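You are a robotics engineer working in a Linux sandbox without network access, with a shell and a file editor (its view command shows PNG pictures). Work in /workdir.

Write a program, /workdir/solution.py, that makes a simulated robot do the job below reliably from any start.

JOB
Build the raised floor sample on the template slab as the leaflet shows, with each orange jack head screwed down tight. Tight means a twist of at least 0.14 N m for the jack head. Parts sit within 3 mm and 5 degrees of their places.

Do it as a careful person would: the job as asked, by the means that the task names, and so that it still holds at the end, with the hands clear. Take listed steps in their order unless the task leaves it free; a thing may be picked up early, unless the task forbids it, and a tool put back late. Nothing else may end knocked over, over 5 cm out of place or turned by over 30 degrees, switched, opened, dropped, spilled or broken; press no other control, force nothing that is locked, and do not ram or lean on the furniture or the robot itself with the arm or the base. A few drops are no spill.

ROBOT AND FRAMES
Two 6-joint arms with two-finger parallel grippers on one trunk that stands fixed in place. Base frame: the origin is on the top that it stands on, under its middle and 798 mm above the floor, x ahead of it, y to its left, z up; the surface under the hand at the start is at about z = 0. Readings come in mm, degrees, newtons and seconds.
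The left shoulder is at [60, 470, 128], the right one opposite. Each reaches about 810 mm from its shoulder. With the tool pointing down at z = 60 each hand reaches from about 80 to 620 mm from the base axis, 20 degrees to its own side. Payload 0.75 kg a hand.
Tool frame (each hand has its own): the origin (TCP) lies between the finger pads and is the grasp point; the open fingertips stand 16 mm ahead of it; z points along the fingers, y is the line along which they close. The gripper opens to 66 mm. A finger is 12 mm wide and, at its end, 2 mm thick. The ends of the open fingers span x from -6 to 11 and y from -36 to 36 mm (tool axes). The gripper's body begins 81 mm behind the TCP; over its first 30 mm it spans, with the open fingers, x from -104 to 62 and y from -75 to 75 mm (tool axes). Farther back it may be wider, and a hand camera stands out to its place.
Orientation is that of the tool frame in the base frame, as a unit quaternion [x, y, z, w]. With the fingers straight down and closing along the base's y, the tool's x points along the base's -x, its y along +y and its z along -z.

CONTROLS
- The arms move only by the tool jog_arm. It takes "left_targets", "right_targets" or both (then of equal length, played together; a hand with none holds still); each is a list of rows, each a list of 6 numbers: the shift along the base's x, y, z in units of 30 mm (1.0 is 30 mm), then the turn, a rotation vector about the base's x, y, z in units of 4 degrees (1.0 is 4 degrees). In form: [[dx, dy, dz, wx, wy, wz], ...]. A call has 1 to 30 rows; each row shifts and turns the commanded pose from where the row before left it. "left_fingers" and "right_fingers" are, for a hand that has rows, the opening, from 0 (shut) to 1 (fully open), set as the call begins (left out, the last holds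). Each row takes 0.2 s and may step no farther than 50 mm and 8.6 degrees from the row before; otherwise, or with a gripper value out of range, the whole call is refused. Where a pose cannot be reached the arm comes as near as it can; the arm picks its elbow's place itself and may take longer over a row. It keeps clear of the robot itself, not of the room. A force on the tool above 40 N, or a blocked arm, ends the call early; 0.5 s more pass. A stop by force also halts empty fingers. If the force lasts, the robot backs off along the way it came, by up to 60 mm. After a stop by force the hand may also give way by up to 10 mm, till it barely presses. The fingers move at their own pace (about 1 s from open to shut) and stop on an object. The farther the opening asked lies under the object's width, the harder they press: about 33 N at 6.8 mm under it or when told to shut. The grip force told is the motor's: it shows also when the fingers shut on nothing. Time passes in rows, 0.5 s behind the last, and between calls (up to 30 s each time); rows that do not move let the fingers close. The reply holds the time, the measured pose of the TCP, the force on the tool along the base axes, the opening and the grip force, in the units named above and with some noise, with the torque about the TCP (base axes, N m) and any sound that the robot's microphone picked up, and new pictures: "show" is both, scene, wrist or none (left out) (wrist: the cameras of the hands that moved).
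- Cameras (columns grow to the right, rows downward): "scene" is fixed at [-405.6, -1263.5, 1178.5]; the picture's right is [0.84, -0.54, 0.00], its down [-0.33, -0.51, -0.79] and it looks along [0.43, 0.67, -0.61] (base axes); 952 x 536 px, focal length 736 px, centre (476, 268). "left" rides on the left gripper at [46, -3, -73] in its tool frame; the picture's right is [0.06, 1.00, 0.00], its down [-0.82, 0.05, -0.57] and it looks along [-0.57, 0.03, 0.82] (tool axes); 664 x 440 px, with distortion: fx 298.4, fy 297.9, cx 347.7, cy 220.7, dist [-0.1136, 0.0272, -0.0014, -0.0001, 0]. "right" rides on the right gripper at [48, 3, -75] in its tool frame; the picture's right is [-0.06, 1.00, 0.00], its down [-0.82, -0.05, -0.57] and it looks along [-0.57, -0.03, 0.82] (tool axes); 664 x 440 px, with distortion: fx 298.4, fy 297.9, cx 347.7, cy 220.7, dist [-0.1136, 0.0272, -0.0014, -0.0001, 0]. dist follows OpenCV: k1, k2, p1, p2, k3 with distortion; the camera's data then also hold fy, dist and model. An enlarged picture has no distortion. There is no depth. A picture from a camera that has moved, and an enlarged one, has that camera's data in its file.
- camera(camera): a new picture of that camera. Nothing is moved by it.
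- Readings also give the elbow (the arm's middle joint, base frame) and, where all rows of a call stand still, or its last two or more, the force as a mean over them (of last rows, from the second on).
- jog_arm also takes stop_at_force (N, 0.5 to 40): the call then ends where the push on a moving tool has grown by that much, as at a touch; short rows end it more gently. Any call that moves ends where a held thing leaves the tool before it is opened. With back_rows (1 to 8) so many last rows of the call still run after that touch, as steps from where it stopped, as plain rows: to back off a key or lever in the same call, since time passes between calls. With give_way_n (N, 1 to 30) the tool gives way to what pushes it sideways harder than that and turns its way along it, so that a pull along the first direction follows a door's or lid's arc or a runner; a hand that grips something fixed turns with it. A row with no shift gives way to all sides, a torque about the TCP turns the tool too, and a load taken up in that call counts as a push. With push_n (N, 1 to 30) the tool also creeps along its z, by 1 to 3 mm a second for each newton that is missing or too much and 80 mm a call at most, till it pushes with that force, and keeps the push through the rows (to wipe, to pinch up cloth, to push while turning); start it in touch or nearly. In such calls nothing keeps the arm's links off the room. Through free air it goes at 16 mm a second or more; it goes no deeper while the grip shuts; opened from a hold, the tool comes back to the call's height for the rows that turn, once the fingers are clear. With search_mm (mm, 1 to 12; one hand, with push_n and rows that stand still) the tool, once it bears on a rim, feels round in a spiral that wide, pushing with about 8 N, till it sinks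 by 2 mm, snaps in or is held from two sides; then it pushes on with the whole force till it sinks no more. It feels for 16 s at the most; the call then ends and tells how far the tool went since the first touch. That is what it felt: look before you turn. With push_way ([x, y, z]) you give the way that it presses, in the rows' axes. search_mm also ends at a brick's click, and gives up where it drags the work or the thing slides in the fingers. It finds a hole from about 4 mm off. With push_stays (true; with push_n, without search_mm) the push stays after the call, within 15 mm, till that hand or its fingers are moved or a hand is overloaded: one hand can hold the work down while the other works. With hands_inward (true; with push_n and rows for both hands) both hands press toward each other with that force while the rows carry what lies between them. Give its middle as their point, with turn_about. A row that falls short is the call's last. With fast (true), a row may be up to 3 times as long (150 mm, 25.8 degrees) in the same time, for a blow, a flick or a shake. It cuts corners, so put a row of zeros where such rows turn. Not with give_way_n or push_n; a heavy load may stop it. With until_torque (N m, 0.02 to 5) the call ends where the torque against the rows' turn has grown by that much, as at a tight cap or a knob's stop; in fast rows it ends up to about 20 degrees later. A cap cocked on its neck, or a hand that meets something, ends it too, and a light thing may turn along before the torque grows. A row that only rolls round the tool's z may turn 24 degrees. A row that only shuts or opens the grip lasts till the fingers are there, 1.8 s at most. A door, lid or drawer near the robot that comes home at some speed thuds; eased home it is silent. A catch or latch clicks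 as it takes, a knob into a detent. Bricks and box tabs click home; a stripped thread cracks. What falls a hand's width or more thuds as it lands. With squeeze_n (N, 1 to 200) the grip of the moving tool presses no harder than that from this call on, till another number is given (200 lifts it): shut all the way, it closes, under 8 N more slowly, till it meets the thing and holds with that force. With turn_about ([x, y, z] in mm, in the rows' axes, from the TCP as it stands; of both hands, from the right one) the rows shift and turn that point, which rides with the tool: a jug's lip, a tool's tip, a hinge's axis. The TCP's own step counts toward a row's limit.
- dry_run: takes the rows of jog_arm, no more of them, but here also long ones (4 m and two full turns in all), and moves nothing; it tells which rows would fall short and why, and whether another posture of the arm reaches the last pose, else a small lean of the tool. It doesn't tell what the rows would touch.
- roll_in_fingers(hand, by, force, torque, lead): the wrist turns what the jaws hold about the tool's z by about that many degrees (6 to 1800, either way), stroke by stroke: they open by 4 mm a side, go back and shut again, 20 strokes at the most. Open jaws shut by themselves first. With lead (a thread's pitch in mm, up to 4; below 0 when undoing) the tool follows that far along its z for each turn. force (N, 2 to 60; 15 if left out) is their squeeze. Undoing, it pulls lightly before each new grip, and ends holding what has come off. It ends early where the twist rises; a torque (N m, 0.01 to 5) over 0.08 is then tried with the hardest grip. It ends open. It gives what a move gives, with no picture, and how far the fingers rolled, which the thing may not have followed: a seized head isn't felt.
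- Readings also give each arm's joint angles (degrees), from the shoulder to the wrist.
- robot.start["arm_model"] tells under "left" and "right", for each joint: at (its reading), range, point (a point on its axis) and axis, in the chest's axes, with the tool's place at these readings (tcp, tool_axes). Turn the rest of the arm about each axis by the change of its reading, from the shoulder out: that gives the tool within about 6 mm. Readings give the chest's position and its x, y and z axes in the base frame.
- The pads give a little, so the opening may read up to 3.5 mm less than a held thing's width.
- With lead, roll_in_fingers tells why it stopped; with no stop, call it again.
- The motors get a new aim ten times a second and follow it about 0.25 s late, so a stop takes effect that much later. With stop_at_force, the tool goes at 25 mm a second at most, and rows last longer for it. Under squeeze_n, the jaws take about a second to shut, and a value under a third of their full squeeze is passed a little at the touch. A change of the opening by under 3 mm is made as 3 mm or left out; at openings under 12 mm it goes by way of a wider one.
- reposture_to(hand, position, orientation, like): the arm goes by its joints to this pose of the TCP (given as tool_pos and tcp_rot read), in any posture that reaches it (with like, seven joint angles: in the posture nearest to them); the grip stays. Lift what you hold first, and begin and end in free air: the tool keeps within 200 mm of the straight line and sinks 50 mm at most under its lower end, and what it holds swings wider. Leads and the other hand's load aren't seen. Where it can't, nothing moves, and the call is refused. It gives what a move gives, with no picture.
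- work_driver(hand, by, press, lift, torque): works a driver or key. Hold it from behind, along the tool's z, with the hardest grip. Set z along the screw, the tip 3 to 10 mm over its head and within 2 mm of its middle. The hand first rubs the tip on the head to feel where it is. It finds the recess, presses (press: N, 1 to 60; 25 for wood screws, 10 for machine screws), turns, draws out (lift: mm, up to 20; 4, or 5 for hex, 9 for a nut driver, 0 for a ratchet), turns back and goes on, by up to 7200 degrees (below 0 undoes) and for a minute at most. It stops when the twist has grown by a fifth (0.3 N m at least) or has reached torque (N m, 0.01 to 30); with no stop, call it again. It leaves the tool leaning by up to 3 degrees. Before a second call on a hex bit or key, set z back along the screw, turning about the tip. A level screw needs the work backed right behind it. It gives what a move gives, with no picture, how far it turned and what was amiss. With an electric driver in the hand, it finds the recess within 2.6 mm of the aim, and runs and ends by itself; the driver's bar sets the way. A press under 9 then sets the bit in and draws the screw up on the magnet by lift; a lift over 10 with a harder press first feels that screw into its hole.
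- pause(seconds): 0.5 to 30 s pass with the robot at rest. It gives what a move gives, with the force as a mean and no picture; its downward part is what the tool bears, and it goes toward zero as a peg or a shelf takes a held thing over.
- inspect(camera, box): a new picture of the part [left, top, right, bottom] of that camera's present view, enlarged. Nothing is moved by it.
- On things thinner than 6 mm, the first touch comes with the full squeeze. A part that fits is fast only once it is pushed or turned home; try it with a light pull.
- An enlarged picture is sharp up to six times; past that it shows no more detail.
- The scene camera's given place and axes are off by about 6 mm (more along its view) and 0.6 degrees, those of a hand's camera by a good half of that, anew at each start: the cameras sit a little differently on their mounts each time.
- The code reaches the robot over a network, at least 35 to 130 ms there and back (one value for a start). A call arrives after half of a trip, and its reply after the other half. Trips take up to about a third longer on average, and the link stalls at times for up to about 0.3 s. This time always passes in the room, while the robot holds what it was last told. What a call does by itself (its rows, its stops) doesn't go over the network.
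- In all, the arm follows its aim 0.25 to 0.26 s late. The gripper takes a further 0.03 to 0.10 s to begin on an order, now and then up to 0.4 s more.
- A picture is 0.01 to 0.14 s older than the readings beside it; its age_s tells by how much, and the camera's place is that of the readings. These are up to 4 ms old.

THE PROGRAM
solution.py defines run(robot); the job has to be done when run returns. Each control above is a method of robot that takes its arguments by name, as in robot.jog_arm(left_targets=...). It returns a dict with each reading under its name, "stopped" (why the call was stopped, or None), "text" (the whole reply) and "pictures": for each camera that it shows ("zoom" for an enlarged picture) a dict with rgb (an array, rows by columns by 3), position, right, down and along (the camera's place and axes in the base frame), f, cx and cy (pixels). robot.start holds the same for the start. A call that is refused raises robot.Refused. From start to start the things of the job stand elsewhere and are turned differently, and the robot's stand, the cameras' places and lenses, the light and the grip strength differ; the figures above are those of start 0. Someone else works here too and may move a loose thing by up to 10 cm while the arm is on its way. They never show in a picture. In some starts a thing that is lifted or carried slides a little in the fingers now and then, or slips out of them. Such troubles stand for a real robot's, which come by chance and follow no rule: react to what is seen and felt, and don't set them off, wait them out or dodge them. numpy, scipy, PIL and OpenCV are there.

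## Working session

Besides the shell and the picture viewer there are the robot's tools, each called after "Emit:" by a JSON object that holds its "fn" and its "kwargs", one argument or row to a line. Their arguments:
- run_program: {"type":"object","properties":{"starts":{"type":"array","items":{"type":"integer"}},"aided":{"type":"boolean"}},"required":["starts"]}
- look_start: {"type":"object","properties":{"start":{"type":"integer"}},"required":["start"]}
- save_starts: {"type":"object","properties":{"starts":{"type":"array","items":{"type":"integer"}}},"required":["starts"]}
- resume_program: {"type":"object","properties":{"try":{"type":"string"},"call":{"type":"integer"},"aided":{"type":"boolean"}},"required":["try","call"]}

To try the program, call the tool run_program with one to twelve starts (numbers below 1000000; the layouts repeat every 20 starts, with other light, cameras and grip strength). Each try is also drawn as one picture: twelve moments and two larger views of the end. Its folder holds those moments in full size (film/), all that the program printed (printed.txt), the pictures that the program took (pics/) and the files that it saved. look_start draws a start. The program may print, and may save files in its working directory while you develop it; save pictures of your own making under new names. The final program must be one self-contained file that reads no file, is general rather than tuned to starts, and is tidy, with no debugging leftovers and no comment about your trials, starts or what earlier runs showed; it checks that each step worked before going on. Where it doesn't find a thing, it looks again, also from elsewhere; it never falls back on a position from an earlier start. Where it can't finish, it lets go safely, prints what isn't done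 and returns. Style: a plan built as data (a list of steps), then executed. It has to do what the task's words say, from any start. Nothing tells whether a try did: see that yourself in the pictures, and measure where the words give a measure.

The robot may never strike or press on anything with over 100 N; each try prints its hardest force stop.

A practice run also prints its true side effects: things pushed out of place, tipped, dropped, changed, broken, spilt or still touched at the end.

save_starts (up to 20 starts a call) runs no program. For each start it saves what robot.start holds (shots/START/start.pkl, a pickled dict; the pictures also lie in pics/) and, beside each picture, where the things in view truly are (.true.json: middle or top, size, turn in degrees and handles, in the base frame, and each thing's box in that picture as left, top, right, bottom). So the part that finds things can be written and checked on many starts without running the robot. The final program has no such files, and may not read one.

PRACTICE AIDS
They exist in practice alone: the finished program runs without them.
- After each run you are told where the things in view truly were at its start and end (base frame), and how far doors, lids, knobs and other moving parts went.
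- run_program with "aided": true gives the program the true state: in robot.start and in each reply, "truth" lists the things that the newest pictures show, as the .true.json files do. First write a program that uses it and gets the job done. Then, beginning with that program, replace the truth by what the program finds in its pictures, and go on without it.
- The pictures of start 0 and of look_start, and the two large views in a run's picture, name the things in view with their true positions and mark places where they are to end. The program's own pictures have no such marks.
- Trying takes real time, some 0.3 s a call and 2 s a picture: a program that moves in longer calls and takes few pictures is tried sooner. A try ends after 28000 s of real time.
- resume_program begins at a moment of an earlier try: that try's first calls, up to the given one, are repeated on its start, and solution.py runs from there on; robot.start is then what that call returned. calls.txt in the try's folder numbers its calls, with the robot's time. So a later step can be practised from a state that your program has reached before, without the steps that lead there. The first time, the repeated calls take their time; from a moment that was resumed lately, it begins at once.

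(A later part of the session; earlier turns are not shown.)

```bash
cd /workdir && cat src/d_fit.py src/e_arm.py
```

```text
# ---------------------------------------------------------------- fitting models to pictures


def tone(rgb):
    """Colour as two log ratios, which shade hardly changes, and a lightly weighted log brightness."""
    logs = np.log(rgb + 14.0)
    return np.stack([logs[..., 0] - logs[..., 1], logs[..., 2] - logs[..., 1], 0.25 * logs.mean(-1)], -1)


TONES = tone(COLOURS)


class View:
    """A picture without distortion, and the pose T of its camera."""

    def __init__(self, picture):
        self.f, self.centre = picture["f"], np.array([picture["cx"], picture["cy"]]) - 0.5
        axes = np.c_[picture["right"], picture["down"], picture["along"]]
        self.T = pose(picture["position"], Rotation.from_matrix(axes).as_matrix())
        self.image = cv2.GaussianBlur(picture["rgb"].astype(np.float32), (0, 0), 1.0)
        self.size = np.array(self.image.shape[1::-1])
        self.blind = []

    @property
    def eye(self):
        return self.T[:3, 3]

    def project(self, points):
        local = apply(inv(self.T), points)
        return self.centre + self.f * local[..., :2] / np.maximum(local[..., 2:], 1e-3)

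    def rays(self, pixels):
        xy = (np.asarray(pixels, float) - self.centre) / self.f
        return unit(np.concatenate([xy, np.ones_like(xy[..., :1])], -1)) @ self.T[:3, :3].T

    def on_level(self, pixels, z):
        rays = self.rays(pixels)
        return self.eye + rays * (z - self.eye[2]) / np.minimum(rays[..., 2:], -1e-3)

    def inside(self, pixels, margin=4):
        return ((pixels > margin) & (pixels < self.size - 1 - margin)).all(-1)

    def sample(self, pixels):
        grid = pixels.astype(np.float32)
        return cv2.remap(self.image, grid[..., 0], grid[..., 1], cv2.INTER_CUBIC, borderMode=cv2.BORDER_REPLICATE)

    def hidden(self, pixels):
        """Which pixels the hand covers; its solids are kept in the camera's frame."""
        return cast([(solids, self.T @ T) for solids, T in self.blind], self.eye, self.rays(pixels))[3] >= 0


@dataclass
class Edges:
    """Points where a model should show an edge in a view, and the edges found across each of them."""
    view: View
    points: np.ndarray
    across: np.ndarray
    start: np.ndarray
    worth: np.ndarray
    offsets: np.ndarray
    merits: np.ndarray


def find_edges(view, bodies, others, reach, spacing):
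    """Look up to reach pixels to either side of every visible edge of the bodies."""
    points, along = [np.zeros((0, 3))], [np.zeros((0, 3))]
    for solids, T in bodies:
        eye = apply(inv(T), view.eye)
        for solid in solids:
            for p, d in solid.outline(eye, spacing / view.f):
                points.append(apply(T, p))
                along.append(d @ T[:3, :3].T)
    points, along = np.vstack(points), np.vstack(along)
    pixels = view.project(points)
    keep = view.inside(pixels) & ((points - view.eye) @ view.T[:3, 2] > 20)
    points, along, pixels = points[keep], along[keep], pixels[keep]
    along = unit(view.project(points + 0.1 * along) - pixels)
    across = np.c_[-along[:, 1], along[:, 0]]
    distance = np.linalg.norm(points - view.eye, axis=1)
    sides = [cast(bodies + others, view.eye, view.rays(pixels + s * across)) for s in (-0.2, 0.2, -2.5, 2.5)]
    (d0, m0, n0, _), (d1, m1, n1, _) = sides[:2]
    near = 0.5 + 4 * np.sqrt(distance / view.f)
    keep = (np.abs(np.minimum(d0, d1) - distance) < near) & ~view.hidden(pixels)
    with np.errstate(invalid="ignore"):
        keep &= (m0 != m1) | ((n0 * n1).sum(1) < 0.7) | (np.abs(d0 - d1) > near)
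    alone = np.all([(a[1] == b[1]) & ((a[2] * b[2]).sum(1) > 0.5) for a, b in zip(sides[:2], sides[2:])], axis=0)
    if not keep.any():
        return None
    points, pixels, along, across, m0, m1, alone = (a[keep] for a in (points, pixels, along, across, m0, m1, alone))
    span = np.arange(-int(reach) - 4, int(reach) + 5)
    line = pixels[:, None] + span[:, None] * across[:, None]
    profile = np.maximum(sum(view.sample(line + s * along[:, None]) for s in (-2.0, 0.0, 2.0)) / 3, 0)
    slope = np.linalg.norm(profile[:, 2:] - profile[:, :-2], axis=2)
    before, here, after = slope[:, 1:-3], slope[:, 2:-2], slope[:, 3:-1]
    peak = (here >= before) & (here > after) & view.inside(line[:, 3:-3], 2)
    offsets = span[3:-3] + 0.5 * (before - after) / np.minimum(before - 2 * here + after, -1e-6) * peak
    tones = tone(profile)
    change = tones[:, 6:] - tones[:, :-6]
    wanted = TONES[m1] - TONES[m0]
    contrast = np.linalg.norm(wanted, axis=1)
    agreement = np.maximum((change * unit(wanted)[:, None]).sum(2), 0)
    coloured = (np.minimum(agreement / np.minimum(0.5 * contrast + 1e-6, 0.25)[:, None], 1)
                * agreement / (np.linalg.norm(change, axis=2) + 1e-6))
    crease = (contrast < 0.13) | (m0 == UNKNOWN) | (m1 == UNKNOWN)
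    strength = here / (here + 0.04 * profile[:, 3:-3].mean(2) + 3)
    merits = peak * strength ** 2 * np.where(crease[:, None], 0.4, coloured)
    best = np.argsort(-merits, axis=1)[:, :5]
    return Edges(view, points, across, pixels, np.where(crease, 0.4, 1.0) * np.where(alone, 1.0, 0.15),
                 np.take_along_axis(offsets, best, 1), np.take_along_axis(merits, best, 1))


def edge_terms(edges, M, pivot, width):
    """For the model moved by M: each point's way to its edge, the trust in it and its derivative."""
    view, points = edges.view, apply(M, edges.points)
    pixels = view.project(points)
    ways = edges.offsets - ((pixels - edges.start) * edges.across).sum(1)[:, None]
    weights = edges.merits * np.exp(-0.5 * (ways / width) ** 2)
    total = weights.sum(1)
    way = (weights * ways).sum(1) / (total + 1e-12)
    gradient = np.c_[view.f * edges.across, -((pixels - view.centre) * edges.across).sum(1)] @ view.T[:3, :3].T
    gradient /= ((points - view.eye) @ view.T[:3, 2])[:, None]
    return way, total / (total + 0.12), np.c_[gradient, np.radians(np.cross(points - pivot, gradient))]


@dataclass
class Fit:
    """The motion that lays a model on the pictures, and how well they bear it out."""
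    M: np.ndarray
    support: float
    count: float
    information: np.ndarray


def fit(views, bodies, others, spread, pivot, reach, spacing=6.0):
    """Move the bodies as one, within the given spread (shifts, then turns about the pivot), onto their edges.

    reach is how far from its place in the pictures the model may start, in mm at the bodies.
    """
    prior = np.diag(1.0 / np.square(spread))
    M, found, information = np.eye(4), [], np.zeros((6, 6))
    scales = [view.f / norm(view.eye - bodies[0][1][:3, 3]) for view in views]
    widest = max(reach * max(scales), 4.0)
    stages = max(2, int(np.ceil(np.log(widest / 1.5) / np.log(3))))
    ladder = np.geomspace(widest, 1.5, stages + 1)
    for wide, narrow in zip(ladder, ladder[1:]):
        moved = [(solids, M @ T) for solids, T in bodies]
        found = [(find_edges(view, moved, others, max(1.3 * wide * scale / max(scales), 4), spacing), scale)
                 for view, scale in zip(views, scales)]
        found = [(edges, scale / max(scales)) for edges, scale in found if edges]
        if not found:
            return Fit(M, 0.0, 0.0, information)
        further = np.eye(4)
        for width in np.geomspace(0.7 * wide, 0.6 * narrow, 7):
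            centre = apply(further @ M, pivot)
            information, pull = np.zeros((6, 6)), np.zeros(6)
            for edges, share in found:
                own = max(width * share, 0.9)
                way, trust, J = edge_terms(edges, further, centre, own)
                weighted = J.T * trust * edges.worth / (1.5 * own) ** 2
                information, pull = information + weighted @ J, pull + weighted @ way
            so_far = np.r_[centre - pivot, rotvec(further @ M)]
            further = motion(np.linalg.solve(information + prior, pull - prior @ so_far), centre) @ further
        M = further @ M
    trust = np.concatenate([edge_terms(edges, further, pivot, 1.3)[1] for edges, _ in found])
    weight = np.concatenate([edges.worth for edges, _ in found])
    return Fit(M, float(trust @ weight / weight.sum()), float(trust @ weight), information)



# ---------------------------------------------------------------- arms

UPPER_ARM, FOREARM, HAND = np.array([60.0, 0.0, 300.0]), 300.0, 200.0
JOINT_RANGE = np.array([(-172, 172), (-100, 67), (25, 174), (-172, 172), (12, 123), (-170, 170)], float)
DOWN = rot((0, 180, 0))


def about_y(angle):
    return rot((0, angle, 0))


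def about_z(angle):
    return rot((0, 0, angle))


def forward(q, shoulder):
    """The tool's pose at the joint angles q."""
    upper = about_z(q[0]) @ about_y(q[1])
    lower = upper @ about_y(q[2])
    hand = lower @ about_z(q[3]) @ about_y(q[4]) @ about_z(q[5])
    return pose(shoulder + upper @ UPPER_ARM + FOREARM * lower[:, 2] + HAND * hand[:, 2], hand)


def backward(T, shoulder):
    """Joint angles for a pose of the tool, elbow up; out of reach, those of the stretched arm."""
    wrist = T[:3, 3] - HAND * T[:3, 2] - shoulder
    upper, bend = norm(UPPER_ARM), np.degrees(np.arctan2(UPPER_ARM[0], UPPER_ARM[2]))
    span = min(norm(wrist), upper + FOREARM)
    at_shoulder, at_elbow = np.degrees(np.arccos(np.clip([
        (upper ** 2 + span ** 2 - FOREARM ** 2) / (2 * upper * span),
        (upper ** 2 + FOREARM ** 2 - span ** 2) / (2 * upper * FOREARM)], -1, 1)))
    heading, slope = np.degrees([np.arctan2(wrist[1], wrist[0]), np.arctan2(norm(wrist[:2]), wrist[2])])
    q = [heading, slope - at_shoulder - bend, 180 - at_elbow + bend]
    R = (about_z(q[0]) @ about_y(q[1] + q[2])).T @ T[:3, :3]
    return np.r_[q, np.degrees([np.arctan2(R[1, 2], R[0, 2]), np.arccos(np.clip(R[2, 2], -1, 1)),
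                                np.arctan2(R[2, 1], -R[2, 0])])]


def pointing(position, yaw=0.0, lean=0.0):
    """A tool pose with the fingers down; at yaw 0 the camera looks along x, and a lean lifts its view."""
    return pose(position, about_z(yaw) @ about_y(-lean) @ DOWN)


@dataclass
class Sighting:
    """Where the camera saw the slab at a reading of the tool, and how surely."""
    reading: np.ndarray
    slab: np.ndarray
    weight: np.ndarray


class Calibration:
    """How an arm differs from its readings: joint offsets, the place of its base, the camera's mount."""

    SPREAD = np.array([1.0, 1.0, 1.0, 4.0, 3.0, 4.0, 15, 15, 3, 0.5, 0.5, 2.0, 3.5, 3.5, 6.0, 0.4, 0.4, 0.4])

    def __init__(self, values, shoulder, mount):
        self.values, self.shoulder, self.offsets = values, shoulder, values[:6]
        self.base, self.camera = motion(values[6:12], shoulder), mount @ pose(values[12:15], rot(values[15:]))

    def tool(self, reading):
        return self.base @ forward(backward(reading, self.shoulder) + self.offsets, self.shoulder)

    def joints(self, T):
        return backward(inv(self.base) @ T, self.shoulder) - self.offsets


class Arm:
    """One arm with its camera. Poses are true ones: the calibration turns them into readings and back."""

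    def __init__(self, robot, name):
        self.robot, self.name, self.side = robot, name, 1 if name == "left" else -1
        self.shoulder = np.array([60.0, 470.0 * self.side, 128.0])
        self.take(robot.start)
        self.aim, self.lens = self.reading, robot.start["pictures"][name]
        self.mount = inv(self.reading) @ View(self.lens).T
        self.model = Calibration(np.zeros(len(Calibration.SPREAD)), self.shoulder, self.mount)
        self.sightings, self.fingertips = [], None

    def take(self, reply):
        turn = Rotation.from_quat(reply[self.name + "_tcp_rot"]).as_matrix()
        self.reading = pose(reply[self.name + "_tool_pos"], turn)
        self.opening, self.reply = reply[self.name + "_grip_width"], reply

    @property
    def tool(self):
        return self.model.tool(self.reading)

    def leeway(self, T):
        """How far the joint nearest to its limit stays from it; below zero the pose is out of reach."""
        q = self.model.joints(T)
        return float(min((q - JOINT_RANGE[:, 0]).min(), (JOINT_RANGE[:, 1] - q).min()))

    def rows(self, goal, pace):
        """Rows from the present aim straight to a reading, with the wrist rolling the way its joint allows."""
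        ends = [self.aim, goal]
        rolls = [backward(T, self.shoulder)[5] for T in ends]
        first, last = (T[:3, :3] @ about_z(-roll) for T, roll in zip(ends, rolls))
        swing, shift = rotvec(last @ first.T), goal[:3, 3] - self.aim[:3, 3]
        for count in itertools.count(max(1, int(np.ceil(norm(shift) / pace)))):
            turns = [rot(swing * s) @ first @ about_z(rolls[0] + s * (rolls[1] - rolls[0]))
                     for s in np.linspace(0, 1, count + 1)]
            steps = [rotvec(b @ a.T) for a, b in zip(turns, turns[1:])]
            if max(map(norm, steps)) <= min(8.4, 1 + pace / 4):
                self.aim = goal
                return [np.r_[shift / count / 30, step / 4].tolist() for step in steps]

    def jog(self, rows, opening=None, **options):
        """Play the rows; tells whether all of them ran."""
        if opening is not None:
            options[self.name + "_fingers"] = float(np.clip(opening / 66, 0, 1))
        for first in range(0, len(rows), 30):
            self.take(self.robot.jog_arm(**{self.name + "_targets": rows[first:first + 30]}, **options))
            if self.reply["stopped"] or any("out of reach" in key for key in self.reply):
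                self.aim = self.reading
                return False
        return True

    def move(self, *poses, pace=45.0, rest=0, **options):
        """Go through the poses in straight lines, pace mm to a row."""
        rows = [row for T in poses for row in self.rows(forward(self.model.joints(T), self.shoulder), pace)]
        return self.jog(rows + [[0.0] * 6] * rest, **options)

    def grip(self, opening, **options):
        self.jog([[0.0] * 6], opening, **options)

    def look(self, focus=None, radius=0.0):
        """A view from the hand: all it sees, or enlarged to a ball of that radius around the focus."""
        size = np.array(self.lens["rgb"].shape[1::-1])
        centre, half = size / 2, size / 2
        if focus is not None:
            local = apply(inv(self.tool @ self.model.camera), focus)
            half = size / 2 * np.clip(self.lens["f"] * radius / local[2] / (size[1] / 2), 0.2, 1)
            centre = (self.lens["cx"], self.lens["cy"]) + self.lens["f"] * local[:2] / local[2]
            centre = np.clip(centre, half, size - half)
        box = [int(round(v)) for v in np.r_[centre - half, centre + half]]
        return self.view_of(self.robot.inspect(camera=self.name, box=box)["pictures"]["zoom"])

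    def view_of(self, picture):
        view = View(picture)
        view.reading, view.T = self.reading, self.tool @ self.model.camera
        view.blind = [(finger_cover(self.opening), inv(self.model.camera))]
        return view

    def sight_fingers(self, view):
        """Find the open fingertips before the light slab; this ties the camera to the hand."""
        tips = finger_wedges(self.opening, 22)
        for tip in tips:
            tip.lines = [line for line in tip.lines if max(line[0][2], line[1][2]) > FINGERTIP[2] - 1]
        behind = [([box((-300, 300), (-300, 300), (100, 110), PINE, False)], np.eye(4))]
        view.T, view.blind = self.mount, []
        found = fit([view], [(tips, np.eye(4))], behind, [4, 4, 7, 0.4, 0.4, 0.4], view.eye, 10)
        if found.support > 0.4:
            self.fingertips = apply(inv(self.mount) @ found.M, FINGERTIP)
        return found

    def sight_slab(self, view, slab, others, doubt):
        """Fit the slab in a view whose camera may be turned by doubt degrees."""
        bodies = [(SLAB, slab)]
        reach = 3 + np.radians(doubt) * norm(view.eye - slab[:3, 3])
        view.T = inv(fit([view], bodies, others, [3 * doubt] * 3 + [doubt] * 3, view.eye, reach).M) @ view.T
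        found = fit([view], bodies, others, [20] * 3 + [5] * 3, slab[:3, 3], 4)
        view.T = inv(found.M) @ view.T
        covariance = np.linalg.inv(found.information + 1e-3 * np.eye(6)) + np.diag(np.square([0.2] * 3 + [0.06] * 3))
        return Sighting(view.reading, inv(view.T) @ slab, np.linalg.cholesky(np.linalg.inv(covariance)).T), found

    def calibrate(self, slab):
        """Find the calibration that agrees with all sightings."""
        def misfit(values):
            model = Calibration(values, self.shoulder, self.mount)
            terms = [s.weight @ difference(model.tool(s.reading) @ model.camera @ s.slab, slab) for s in self.sightings]
            if self.fingertips is not None:
                terms.append((apply(model.camera, self.fingertips) - FINGERTIP) / 0.4)
            return np.concatenate([values / Calibration.SPREAD] + terms)

        best = least_squares(misfit, self.model.values, method="lm")
        self.model = Calibration(best.x, self.shoulder, self.mount)
        return best.fun
```

```bash
cd /workdir && cat devhead.py mk.sh build.sh x0.py x5.py dv.py t11.py
```

```text
# ================= dev harness
import time as wall, pickle, base64, zlib, traceback
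np.set_printoptions(suppress=True,precision=1,linewidth=200)
LOG=[];_f=None;MAXCALLS=450;MAXTIME=900;MAXSTOPS=12;STOPS=[]
class Watchdog(BaseException): pass
def note(*a):
    global _f
    if _f is None: _f=open('notes.txt','w')
    print('[%d]'%len(LOG),*[round(x,2) if isinstance(x,float) else x for x in a],file=_f,flush=True)
class Logged:
    def __init__(s,robot):
        s._r=robot;s.start=robot.start;s.Refused=robot.Refused;s.t0=wall.time()
        s._truth(robot.start)
    def _truth(s,r):
        if r.get('truth'): s.last_truth=r['truth']
    def __getattr__(s,name):
        f=getattr(s._r,name)
        def call(**k):
            if len(LOG)>MAXCALLS or len(STOPS)>MAXSTOPS or wall.time()-s.t0>MAXTIME: raise Watchdog()
            r=f(**k);s._truth(r)
            if 'force' in str(r.get('stopped')) and 'stop_at_force' not in k: STOPS.append(1)
            LOG.append((len(LOG)+1,name,k,{a:b for a,b in r.items() if a not in('pictures','arm_model')},{c:{a:b for a,b in p.items() if a!='rgb'} for c,p in r.get('pictures',{}).items()}))
            return r
        return call
def extra(r):
    std=('stopped','text','time_s','pictures','truth','chest position','chest axes')
    return {k:v for k,v in r.items() if k not in std and not k.startswith(('left_','right_')) and 'allow a turn' not in k}
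def tell(a,tag=''):
    r=a.reply;h=a.name
    note(tag,'t',r['time_s'],'tool',a.tool[:3,3],'lag',difference(a.reading,a.aim),'F',r[h+'_wrist_force'],'M',r[h+'_torque'],'w',a.opening,r[h+'_gripper_force'],r['stopped'],extra(r) or '')
KIND={'jack foot':(FOOT,20),'jack head':(HEAD,26),'pine batten':(BATTEN,22.5),'drilled floorboard':(BOARD,7.5)}
def truth_parts(tr):
    return [[t['name'],KIND[t['name']][0],flat(t['centre'][0],t['centre'][1],t['centre'][2]-KIND[t['name']][1],t['yaw']+(90 if t['size'][1]>t['size'][0] else 0)),t['tilt']] for t in tr if t['name'] in KIND]
def run(robot):
    robot=Logged(robot)
    try: main(robot)
    except BaseException: print(traceback.format_exc()[-900:])
    finally: pickle.dump(LOG,open('log.pkl','wb'))
#!/bin/sh
# mk.sh x1.py [x2.py ...] -> solution.py (experiment)
./build.sh; cat lib.py devhead.py "$@" > solution.py; python3 -c "import ast;ast.parse(open('solution.py').read())"
#!/bin/bash
cd /workdir; cat src/*.py > lib.py
def calib(a,S,oth):
    s=a.side;c=S[1,3]
    for i,(p,yaw,lean) in enumerate((((330,c+s*130,150),-s*90,8),((330,c+s*130,150),-s*15,8),((330,c+s*130,150),-s*150,8),((270,c+s*170,210),-s*50,0),((230,c+s*130,120),-s*40,20),((400,c+s*150,130),-s*110,10))):
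        a.move(pointing(p,yaw,lean),rest=1)
        if i==0:
            f=a.sight_fingers(a.look(FINGERTIP@a.tool[:3,:3].T+a.tool[:3,3],34));note('fingers',f.support,difference(f.M,np.eye(4)));a.calibrate(S)
        sg,f=a.sight_slab(a.look(),S,oth,5 if i==0 else 2);a.sightings.append(sg);r=a.calibrate(S)
        note('slab',f.support,f.count,'chi',float(r@r))
    note('cal',a.model.values)
def offset(T,d): return pose(T[:3,3]+d[:3],rot(d[3:])@T[:3,:3])
def best_pose(a,Ts): return max(Ts,key=lambda T:min(a.leeway(T),20)-.1*abs(a.model.joints(T)[5]))
def settle(a,T,n=2,lift=20,**k):
    bias=np.zeros(6)
    for i in range(n):
        a.move(raised(offset(T,bias),lift),pace=30,**k);a.move(offset(T,bias),pace=8,rest=1)
        miss=difference(a.tool,T);note('  settle miss',miss)
        if i<n-1: bias-=miss
    return bias
def fit_part(v,part,oth,spread,reach):
    f=fit([v],[(part[1],part[2])],oth,spread,part[2][:3,3],reach,4);d=difference(f.M@part[2],part[2]);part[2]=f.M@part[2]
    note('  fit',part[0],f.support,f.count,d);return f
def pick(a,part,oth,h,yaws,xoff=0.):
    def grasp(y): return pointing(part[2][:3,3]+UP*h,yaw_of(part[2])+y)@pose((-xoff,0,0))
    G=best_pose(a,[grasp(y) for y in yaws]);y=wrap(yaw_of(G)+180-yaw_of(part[2]))
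    a.move(raised(a.tool,max(0,150-a.tool[2,3])),raised(G,150-G[2,3]),opening=66);a.move(raised(G,60),pace=20,rest=1)
    a.robot.jog_arm(**{a.name+'_targets':[[0]*6]},show='scene')
    now=[q for q in truth_parts(a.robot.last_truth) if q[0]==part[0]];q=min(now,key=lambda q:norm(q[2][:3,3]-part[2][:3,3]))
    if norm(q[2][:3,3]-part[2][:3,3])>8:
        note('moved');part[2]=q[2];G=best_pose(a,[grasp(y) for y in yaws]);y=wrap(yaw_of(G)+180-yaw_of(part[2]));a.move(raised(G,60),pace=20,rest=1)
    fit_part(a.look(part[2][:3,3]+UP*20,70),part,oth,[8,8,3,.7,.7,5],12)
    G=grasp(y);bias=settle(a,raised(G,45),2)
    a.move(offset(G,bias),pace=8,rest=1);note('grasp miss',difference(a.tool,G));tell(a,'down')
    a.grip(0);tell(a,'shut')
    held=inv(a.tool)@part[2]
    a.move(raised(a.tool,70),pace=15,rest=1);tell(a,'lifted')
    part[2]=a.tool@held
    fit_part(a.look(part[2][:3,3]+UP*20,55),part,oth,[3,3,3,2,2,3],6)
    held=inv(a.tool)@part[2];note('held',held[:3,3],rotvec(DOWN@held[:3,:3]))
    return held
def hover(a,part,held,goal,gap,S,anchor,oth,n=4,tol=.5):
    bias=np.zeros(6);want=raised(goal,gap)
    T=want@inv(held)
    a.move(raised(a.tool,max(0,150-a.tool[2,3])),raised(T,150-T[2,3]),pace=35)
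    for i in range(n):
        T=offset(want,bias)@inv(held)
        a.move(raised(T,20),pace=20);a.move(T,pace=6,rest=1)
        v=a.look();T0=v.T.copy();part[2]=a.tool@held
        f=fit([v],anchor,oth+[(part[1],part[2])],[3,3,3,.5,.5,.5],part[2][:3,3],6,5)
        v.T=inv(f.M)@v.T;part[2]=inv(f.M)@part[2];tool=inv(f.M)@a.tool
        note('  slab',f.support,f.count,difference(tool,a.tool))
        fit_part(v,part,oth+anchor,[1,1,1,.7,.7,1],4)
        miss=difference(part[2],want);note('miss',miss)
        if norm(miss[:2])<tol and abs(miss[5])<.6 or i==n-1: break
        bias-=miss
    return T

def lower(a,T,rim,bias,step=2.,gain=.7,top=14):
    """T tool pose at goal; rim: height above the goal where contact may come"""
    a.move(raised(offset(T,bias),rim+top+10),pace=20);level=rim+top-4
    a.move(raised(offset(T,bias),level),pace=5);fs=[];hist=[]
    for i in range(int((rim+top+10)/step)):
        miss=difference(a.tool,T);F=a.reply[a.name+'_wrist_force'][2];hist.append(miss[[0,1,2,5]].round(1).tolist()+[round(F)])
        if fs and F-np.median(fs)>3.5 or a.reply['stopped']: break
        fs.append(F)
        if miss[2]>rim+.5: bias-=gain*np.array([1,1,0,.7,.7,.7])*np.clip(miss,-3,3)
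        level-=step
        a.move(raised(offset(T,bias),level),pace=5)
    note('      ',hist[-6:])
    return miss
def insert(a,part,held,goal,rim,anchor,oth,pecks=4,spread=[2,2,2,3,3,3],done=1.5):
    a.move(raised(a.tool,max(20,150-a.tool[2,3])),raised(goal@inv(held),rim+45),pace=35);a.move(raised(goal@inv(held),rim+14),pace=8,rest=1);bias=np.zeros(6)
    for peck in range(pecks+1):
        v=a.look();part[2]=a.tool@held
        f=fit([v],[(part[1],part[2])],oth+anchor,spread,part[2][:3,3],5,4);part[2]=f.M@part[2];held=inv(a.tool)@part[2]
        g=fit([v],anchor,oth+[(part[1],part[2])],[2,2,1,.3,.3,.4],goal[:3,3],5,4);seen=g.M@goal
        d=difference(part[2],seen);note('peck',peck,round(f.support,2),round(g.support,2),int(g.count),'off',d,'held',held[:3,3],rotvec(DOWN@held[:3,:3]),'anchor',difference(seen,goal))
        if d[2]<done or peck==pecks: break
        lower(a,seen@inv(held),rim,bias)
    return held,peck,d
def main(robot):
    tr=robot.start['truth'];c=[t for t in tr if t['name']=='template slab'][0]['centre'];S=flat(c[0],c[1],35)
    parts=truth_parts(tr)
    L,R=Arm(robot,'left'),Arm(robot,'right')
    L.move(pointing((250,420,300),-20))
    scene=lambda *no:[(p[1],p[2]) for p in parts if not any(p is q for q in no)]+[(GROUND,S)]
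    a=R;calib(a,S,scene())
    foot=part=[p for p in parts if p[0]=='jack foot' and p[2][1,3]<c[1]][0]
    held=pick(a,part,scene(part)+[(SLAB,S)],26,(0,90,180,270));res=[]
    for trial in range(4):
        px=(60,-60)[trial%2]
        goal=[g for g in[S@flat(px,-95,-6,y) for y in(0,90,180,270)] if abs(wrap(yaw_of(g@inv(held))+180-90))<20][0]
        held,n,d=insert(a,part,held,goal,6,[(SLAB,S)],scene(part),3);res.append(n)
    note(res)
    if d[2]>1.5: return
    a.move(raised(a.aim,0)@inv(a.reading)@a.tool if False else a.tool,pace=5);a.grip(60);a.move(raised(a.tool,60),pace=15);part[2]=goal
    part=[p for p in parts if p[0]=='jack head' and p[2][1,3]<c[1]][0]
    held=pick(a,part,scene(part)+[(SLAB,S)],27,(0,45,90,135,180,225,270,315))
    top=pointing(foot[2][:3,3]+UP*40,90)@held;top[:3,3]=foot[2][:3,3]+UP*40;top[:3,:3]=about_z(yaw_of(top))
    goal=raised(top,-12)
    held,n,d=insert(a,part,held,goal,12,[(SLAB,S),(FOOT,foot[2])],scene(part,foot),1,[2,2,2,3,3,.01])
    pickle.dump((a.model.values,a.mount,a.aim,held,[p[2] for p in parts]),open('state.pkl','wb'))
    for i in range(5):
        a.take(robot.roll_in_fingers(hand='right',by=360,force=15,torque=.2,lead=4));a.aim=a.reading;tell(a,'roll')
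        v=a.look();part[2]=raised(top,-10);fit_part(v,part,scene(part)+[(SLAB,S)],[2,2,8,3,3,.01],12);note('head',difference(part[2],top))
        if 'tight' in a.reply['text'] : break
import cv2,numpy as np,pickle,glob,json
def load(run):
    L=pickle.load(open(run+'/log.pkl','rb'))
    fs=sorted(f for f in glob.glob(run+'/pics/*.png') if not f.split('/')[-1].startswith('000'))
    js=[json.load(open(f[:-4]+'.json')) for f in fs]
    out=[];last=None;used=set()
    for n,name,k,r,pics in L:
        if 'left_tool_pos' in r: last=r
        for c,p in pics.items():
            for i,(f,j) in enumerate(zip(fs,js)):
                if i not in used and f.endswith(c+'.png') and np.allclose(j['position'],p['position']) and abs(j['cx']-p['cx'])<.01 and abs(j.get('age_s',0)-p.get('age_s',0))<1e-6:
                    used.add(i);p=dict(p);p['rgb']=cv2.imread(f)[...,::-1].copy();p['n']=n;p['cam']=k.get('camera',c);p['read']=last;p['file']=f;out.append(p);break
    return L,out
def mont(ims,cols,path,scale=1):
    h=max(i.shape[0] for i in ims);w=max(i.shape[1] for i in ims)
    ims=[np.pad(i,((0,h-i.shape[0]),(0,w-i.shape[1]),(0,0))) for i in ims]
    while len(ims)%cols: ims.append(np.zeros_like(ims[0]))
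    m=np.vstack([np.hstack(ims[i:i+cols]) for i in range(0,len(ims),cols)])
    if scale!=1: m=cv2.resize(m,None,fx=scale,fy=scale,interpolation=cv2.INTER_AREA if scale<1 else cv2.INTER_CUBIC)
    cv2.imwrite(path,m[...,::-1])
def draw(view,bodies,others,spacing=5,scale=1):
    import lib
    im=np.clip(view.image,0,255).astype(np.uint8).copy()
    if scale!=1: im=cv2.resize(im,None,fx=scale,fy=scale,interpolation=cv2.INTER_CUBIC)
    e=lib.find_edges(view,bodies,others,4,spacing)
    if e is None: return im
    way,trust,_=lib.edge_terms(e,np.eye(4),np.zeros(3),1.3)
    for p,t,c in zip(e.start,trust,e.worth<.5):
        q=((p+.5)*scale-.5)*16
        cv2.circle(im,(int(q[0]),int(q[1])),20,((0,255,255) if c else (0,255,0)) if t>.4 else ((255,0,255) if c else (255,0,0)),-1,cv2.LINE_AA,4)
    return im
def tool(r,h):
    import lib
    return lib.pose(r[h+'_tool_pos'],lib.Rotation.from_quat(r[h+'_tcp_rot']).as_matrix())
def pic(f):
    p={k:np.array(v) if isinstance(v,list) else v for k,v in json.load(open(f[:-4]+'.json')).items()};p['rgb']=cv2.imread(f)[...,::-1].copy();return p
def tune(make,par,groups,steps=(.6,.3,.15,.07),width=1.2,fixed={}):
    """groups: list of dict(views,T,others,spread,pivot); coordinate descent on the shape's sizes"""
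    import lib
    def score(par,keep=False):
        S=make(**par,**fixed);tot=0
        for g in groups:
            sc=max(v.f/lib.norm(v.eye-g['T'][:3,3]) for v in g['views'])
            f=lib.fit(g['views'],[(S,g['T'])],g['others'],g['spread'],g['T'][:3,3],4/sc,spacing=5)
            T=f.M@g['T']
            if keep: g['T']=T
            for v in g['views']:
                e=lib.find_edges(v,[(S,T)],g['others'],4,3)
                if e: tot+=(e.merits*np.exp(-.5*(e.offsets/width)**2)).max(1).mean()
        return tot
    for st in steps:
        score(par,True);best=score(par)
        for rep in range(2):
          for k in par:
            for sg in(1,-1):
                moved=False
                while True:
                    q=dict(par);q[k]=round(par[k]+sg*st,3);s=score(q)
                    if s>best: best,par,moved=s,q,True
                    else: break
                if moved: break
        print(st,round(best,3),par,flush=True)
    score(par,True)
    return par
from dv import *; from lib import *
import time
np.set_printoptions(suppress=True,precision=2,linewidth=170)
class Fake:
    def __init__(s,start): s.start=start
KIND={'jack foot':(FOOT,20),'jack head':(HEAD,26),'pine batten':(BATTEN,22.5),'drilled floorboard':(BOARD,7.5)}
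def setup(run):
    L,P=load(run)
    st=dict(L[0][3]);arms={}
    for h in('right','left'):
        p=[p for p in P if p['cam']==h][0]
        st=dict(p['read']);st['pictures']={h:p};arms[h]=Arm(Fake(st),h)
    tr={}
    for l in L:
        for t in l[3].get('truth',[]): tr[(t['name'],tuple(t['centre']))]=t
    return L,P,arms,list(tr.values())
def view(arms,p):
    a=arms[p['cam']];a.take(p['read']);return a.view_of(p)
if __name__=='__main__':
  out={}
  for s in(7,10,2,11):
    L,P,arms,tr=setup('runs/006_start%d'%s)
    c=[t for t in tr if t['name']=='template slab'][0]['centre'];S0=S=flat(c[0],c[1],35)
    oth=[(KIND[t['name']][0],flat(t['centre'][0],t['centre'][1],9,t['yaw']+(90 if t['size'][1]>t['size'][0] else 0))) for t in tr if t['name'] in KIND]+[(GROUND,S)]
    t0=time.time()
    for h in arms:
        Q=[p for p in P if p['cam']==h];sup=[sight_fingers(arms[h],view(arms,Q[2])).support]
        for i in(0,1,3,4,5):
            v=view(arms,Q[i]);sg,f=sight_slab(arms[h],v,S,oth,5 if i==0 else 2);sup.append(f.support)
            arms[h].sightings.append(sg);S,r=calibrate([a for a in arms.values() if a.sightings],S)
        print(s,h,np.array(sup),'slab',difference(S,S0)[[0,1,2,5]],'chi',(r**2).sum().round(1),len(r))
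    for a in arms.values():
        print('   ',a.name,a.calibration,'worst',np.abs([difference(a.camera_at(g.reading,a.calibration)@g.slab,S) for g in a.sightings]).max(0))
    print('   time',time.time()-t0)
    out[s]=({h:a.calibration for h,a in arms.items()},S)
  pickle.dump(out,open('cal006.pkl','wb'))
```

View /workdir/start0/pics/000_scene.png

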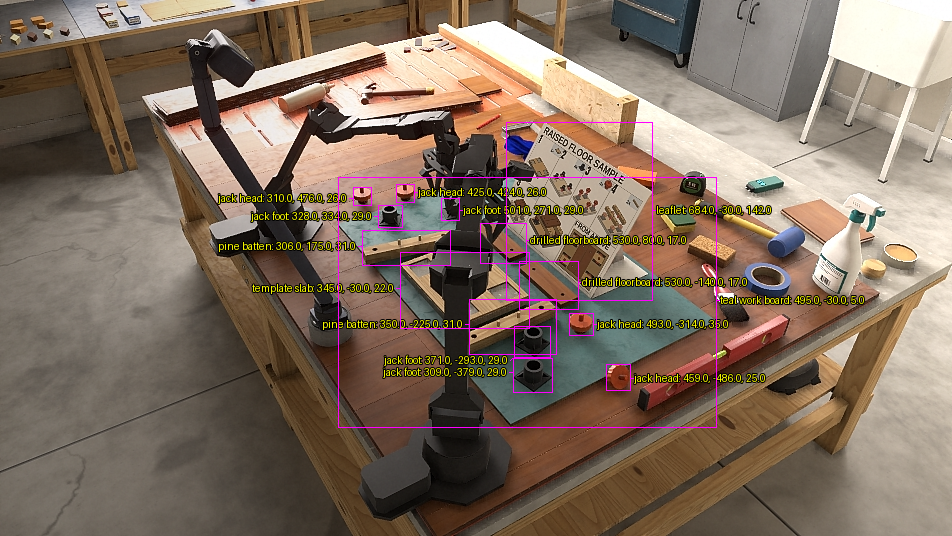

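```bash
cd /workdir && ls runs runs/006_start10 runs/006_start10/pics runs/012* shots/0 shots/0/pics && cat runs/012_start4/notes.txt 2>/dev/null | cut -c1-260 | head -80
```

```text
runs:
002_start1
003_start0
004_start0
005_start0
006_start10
006_start11
006_start2
006_start7
007_start1
008_start1
008_start4
009_start4
010_start4
011_start4
012_start4

runs/006_start10:
calls.txt
film
film.png
log.pkl
pics
printed.txt
solution.py

runs/006_start10/pics:
000_left.json
000_left.png
000_right.json
000_right.png
000_scene.json
000_scene.png
004_zoom.json
004_zoom.png
006_zoom.json
006_zoom.png
007_zoom.json
007_zoom.png
009_zoom.json
009_zoom.png
012_zoom.json
012_zoom.png
014_zoom.json
014_zoom.png
016_zoom.json
016_zoom.png
019_zoom.json
019_zoom.png
021_zoom.json
021_zoom.png
025_zoom.json
025_zoom.png
027_zoom.json
027_zoom.png
028_zoom.json
028_zoom.png
031_zoom.json
031_zoom.png
033_zoom.json
033_zoom.png
036_zoom.json
036_zoom.png
038_zoom.json
038_zoom.png
040_zoom.json
040_zoom.png
043_zoom.json
043_zoom.png

runs/012_start4:
calls.txt
film
film.png
log.pkl
notes.txt
pics
printed.txt
solution.py
state.pkl

shots/0:
pics
start.pkl

shots/0/pics:
000_left.json
000_left.png
000_left.true.json
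000_right.json
000_right.png
000_right.true.json
000_scene.json
000_scene.png
000_scene.true.json
[3] fingers 0.64 [-5.7  1.   6.4 -0.1 -0.2  0.2]
[4] slab 0.76 178.21 chi 4.6
[6] slab 0.75 78.97 chi 7.45
[8] slab 0.75 126.36 chi 10.98
[10] slab 0.79 108.13 chi 14.56
[12] slab 0.74 87.5 chi 17.8
[14] slab 0.73 106.2 chi 19.67
[14] cal [-0.1 -0.3  0.1  1.5  1.   5.8  4.2 -1.6  0.8 -0.1  0.2 -0.4 -0.7 -0.1 -8.1  0.3 -0.4 -0.2]
[18]   fit jack foot 0.69 155.16 [ 0.4 -0.6  0.   0.   0.2 -0.1]
[20]   settle miss [ 0.5  0.9  5.8  0.4 -0.5  0. ]
[22]   settle miss [-0.9  0.4 -0.2 -0.   0.   0. ]
[23] grasp miss [-0.2  0.   0.3 -0.  -0.  -0.1]
[23] down t 32.4 tool [ 368.2 -293.6   35.3] lag [ 0.3  0.9  6.1  0.4 -0.5 -0. ] F [0.4, 1.2, 1.7] M [-0.06, 0.1, 0.02] w 65.9 0.0 None 
[24] shut t 34.1 tool [ 368.3 -294.1   34.6] lag [ 0.4  0.3  5.4  0.6 -0.5  0.1] F [-0.7, -0.3, 3.1] M [0.17, -0.15, 0.01] w 40.9 25.4 None 
[25] lifted t 36.0 tool [ 365.4 -295.3   98.8] lag [-2.9 -1.2 -5.9 -0.6  1.   0.1] F [-0.4, -0.4, -2.9] M [0.02, -0.13, 0.01] w 40.9 25.9 None 
[26]   fit jack foot 0.66 176.83 [-0.4 -0.7  0.2 -0.  -0.4  0.1]
[26] held [ 0.3 -0.2 25.4] [  0.   -0.3 -89.9]
[29] peck 0 0.76 0.75 204 off [ 0.7  0.6 24.2  0.5  1.  -0.2] held [ 0.1 -0.2 25.6] [  0.1  -0.4 -89.8] anchor [ 0.2 -0.3 -0.   0.   0.   0.1]
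[41]        [[0.3, 0.2, 9.3, -0.0, 1], [0.1, 0.2, 7.7, -0.0, 2], [-0.0, -0.4, 5.9, -0.1, 0], [0.3, 0.3, 4.6, -0.0, 1], [0.3, 0.5, 1.8, -0.0, 1], [-0.5, 0.1, -0.3, -0.0, 6]]
[42] peck 1 0.75 0.7 169 off [-0.1  0.3 -0.3  0.   0.1  0.2] held [ 0.  -0.2 25.6] [  0.2  -0.4 -89.6] anchor [-0.3 -0.6 -0.   0.   0.   0. ]
[45] peck 0 0.77 0.79 171 off [ 0.4  1.  24.6  0.3  1.  -0.5] held [ 0.1 -0.2 25.6] [  0.3  -0.6 -89.8] anchor [-0.3 -0.  -0.   0.1  0.1  0. ]
[58]        [[-0.3, 0.0, 8.0, -0.1, 1], [0.0, 0.1, 6.9, -0.1, 1], [0.2, 0.6, 5.0, -0.1, 1], [-0.2, 0.3, 2.6, 0.0, 1], [0.0, 0.5, 0.6, -0.0, 2], [0.1, 0.4, -0.2, 0.1, 8]]
[59] peck 1 0.75 0.73 183 off [ 0.1  0.2  0.  -0.4 -0.3 -1.2] held [ 0.5 -0.5 25.3] [ -0.4  -0.6 -91.2] anchor [-0.1 -0.3  0.   0.1  0.  -0.1]
[62] peck 0 0.77 0.78 163 off [-0.9  2.2 23.6  2.6  1.4  0.9] held [-0.5 -0.2 25.6] [  1.7  -2.1 -90. ] anchor [ 0.1 -0.4 -0.3 -0.   0.2  0. ]
[75]        [[0.4, 0.7, 7.7, -0.0, 1], [-0.3, 0.1, 4.9, -0.0, 1], [-0.1, 0.3, 3.8, -0.0, 1], [-0.3, -0.0, 2.5, -0.0, 0], [-0.9, -0.2, 0.1, -0.1, 4], [-0.8, -0.2, -0.0, -0.1, 9]]
[76] peck 1 0.76 0.79 150 off [-0.9 -0.4 -0.  -0.2  0.5  0.3] held [-0.1  0.1 25.3] [  1.8  -1.5 -89.7] anchor [-0.  -0.5 -0.1  0.1  0.  -0. ]
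[79] peck 0 0.76 0.79 170 off [ 1.4 -0.1 23.8  0.7  0.7 -0.4] held [-0.5 -0.2 25.6] [  1.8  -2.1 -89.8] anchor [-0.3 -0.1 -0.   0.1  0.   0. ]
[92]        [[-0.7, -0.7, 5.8, -0.2, 0], [-0.3, -0.2, 5.7, -0.2, 1], [-0.1, 0.1, 4.5, -0.2, 1], [-0.4, -0.1, 2.7, -0.2, 2], [-0.5, -0.1, 0.5, -0.1, 2], [0.1, 0.5, 0.0, -0.0, 5]]
[93] peck 1 0.76 0.79 126 off [ 0.2  0.   0.2 -0.5 -0.3 -1.1] held [-0.1 -0.4 25.3] [  1.2  -2.  -91. ] anchor [-0.1 -0.2  0.1  0.1  0.  -0.1]
[93] [1, 1, 1, 1]
[100]   fit jack head 0.75 112.6 [-0.8 -0.2  2.2  0.1  0.4 -0.1]
[102]   settle miss [ 0.7  0.7  4.8  0.4 -0.3 -0.1]
[104]   settle miss [-0.5 -1.   0.4 -0.1 -0.1 -0.1]
[105] grasp miss [ 0.2 -1.1 -0.4 -0.1 -0.1 -0.1]
[105] down t 108.3 tool [ 512.4 -371.3   37.7] lag [ 0.9 -0.4  4.4  0.3 -0.4 -0.1] F [1.8, 0.5, 2.4] M [-0.02, 0.08, -0.02] w 65.9 0.0 None 
[106] shut t 109.9 tool [ 512.1 -371.2   37.4] lag [ 0.6 -0.3  4.1  0.3 -0.4 -0.1] F [-0.4, -0.8, 4.0] M [-0.02, 0.02, -0.01] w 51.4 27.0 None 
[107] lifted t 111.7 tool [ 508.7 -371.7   94.4] lag [ -3.4  -0.5 -13.1  -0.1   1.4  -0.1] F [1.0, 0.1, -3.5] M [0.01, -0.1, 0.03] w 51.4 26.2 None 
[108]   fit jack head 0.69 103.86 [-0.3 -0.8 -1.2  0.   0.2 -0. ]
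[108] held [ 0.3  0.2 27.5] [ 0.7  0.5 90. ]
[111] peck 0 0.64 0.76 196 off [ 1.7 -0.1 30.6 -0.3  1.1 -0.3] held [ 0.6  0.2 27.5] [ 1.2  0.8 90. ] anchor [-0.5 -0.3 -0.2  0.2 -0.1  0. ]
[124]        [[-0.2, -0.1, 14.0, -0.1, 1], [-1.1, -0.1, 13.0, -0.1, 2], [-0.6, 0.4, 11.2, -0.1, 2], [-0.4, 0.4, 8.6, -0.1, 1], [-0.1, 0.8, 7.1, -0.1, 1], [-0.1, 0.6, 5.9, -0.1, 6]]
[125] peck 1 0.55 0.72 228 off [ 0.2  0.3  5.2 -1.3 -0.5 -0.1] held [ 0.8 -0.1 27.8] [ 2.2  2.  90. ] anchor [-0.4 -0.3  0.  -0.   0.   0. ]
[126] roll t 150.4 tool [ 285.1 -124.5   86.8] lag [0. 0. 0. 0. 0. 0.] F [2.1, 2.7, -0.1] M [-0.12, 0.09, -0.01] w 65.7 0.1 None {'fingers rolled': 360.0, 'strokes': 3}
[127]   fit jack head 0.74 98.04 [-0.4  0.8 -1.   0.8  0.1 -0. ]
[127] head [ -0.4   0.8 -11.    0.8   0.1  -0. ]
[128] roll t 179.0 tool [ 282.3 -127.9   81.4] lag [0. 0. 0. 0. 0. 0.] F [-0.5, -1.2, -1.2] M [0.04, -0.06, -0.01] w 65.9 0.1 None {'fingers rolled': 360.0, 'strokes': 3}
[129]   fit jack head 0.74 95.01 [-0.2  0.8 -4.7  1.4  0.3 -0. ]
[129] head [ -0.2   0.8 -14.7   1.4   0.3  -0. ]
[130] roll t 207.2 tool [ 283.9 -126.5   77.8] lag [0. 0. 0. 0. 0. 0.] F [2.6, 1.6, 0.5] M [-0.02, 0.07, 0.0] w 65.5 0.1 None {'fingers rolled': 360.0, 'strokes': 3}
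[131]   fit jack head 0.73 92.04 [-0.6  1.  -8.8  1.3 -0.  -0. ]
[131] head [ -0.6   1.  -18.8   1.3  -0.   -0. ]
[132] roll t 228.2 tool [ 284.2 -127.3   77.6] lag [0. 0. 0. 0. 0. 0.] F [0.3, 0.7, -0.4] M [-0.05, 0.07, -0.01] w 65.1 0.1 the twist at the wrist rose to the torque asked for {'fingers rolled': 1.0, 'strokes': 2}
[133]   fit jack head 0.62 82.77 [-0.8 -1.8 -8.7 -1.2  0.6  0. ]
[133] head [ -0.8  -1.8 -18.7  -1.2   0.6   0. ]
[134] roll t 240.8 tool [ 284.3 -127.2   77.7] lag [0. 0. 0. 0. 0. 0.] F [-0.6, -0.6, 0.6] M [0.03, 0.02, -0.02] w 65.1 0.0 the twist at the wrist rose to the torque asked for {'fingers rolled': 0.0, 'strokes': 2}
[135]   fit jack head 0.64 85.29 [-1.1 -1.7 -8.8 -1.1  0.7  0. ]
[135] head [ -1.1  -1.7 -18.8  -1.1   0.7   0. ]
```

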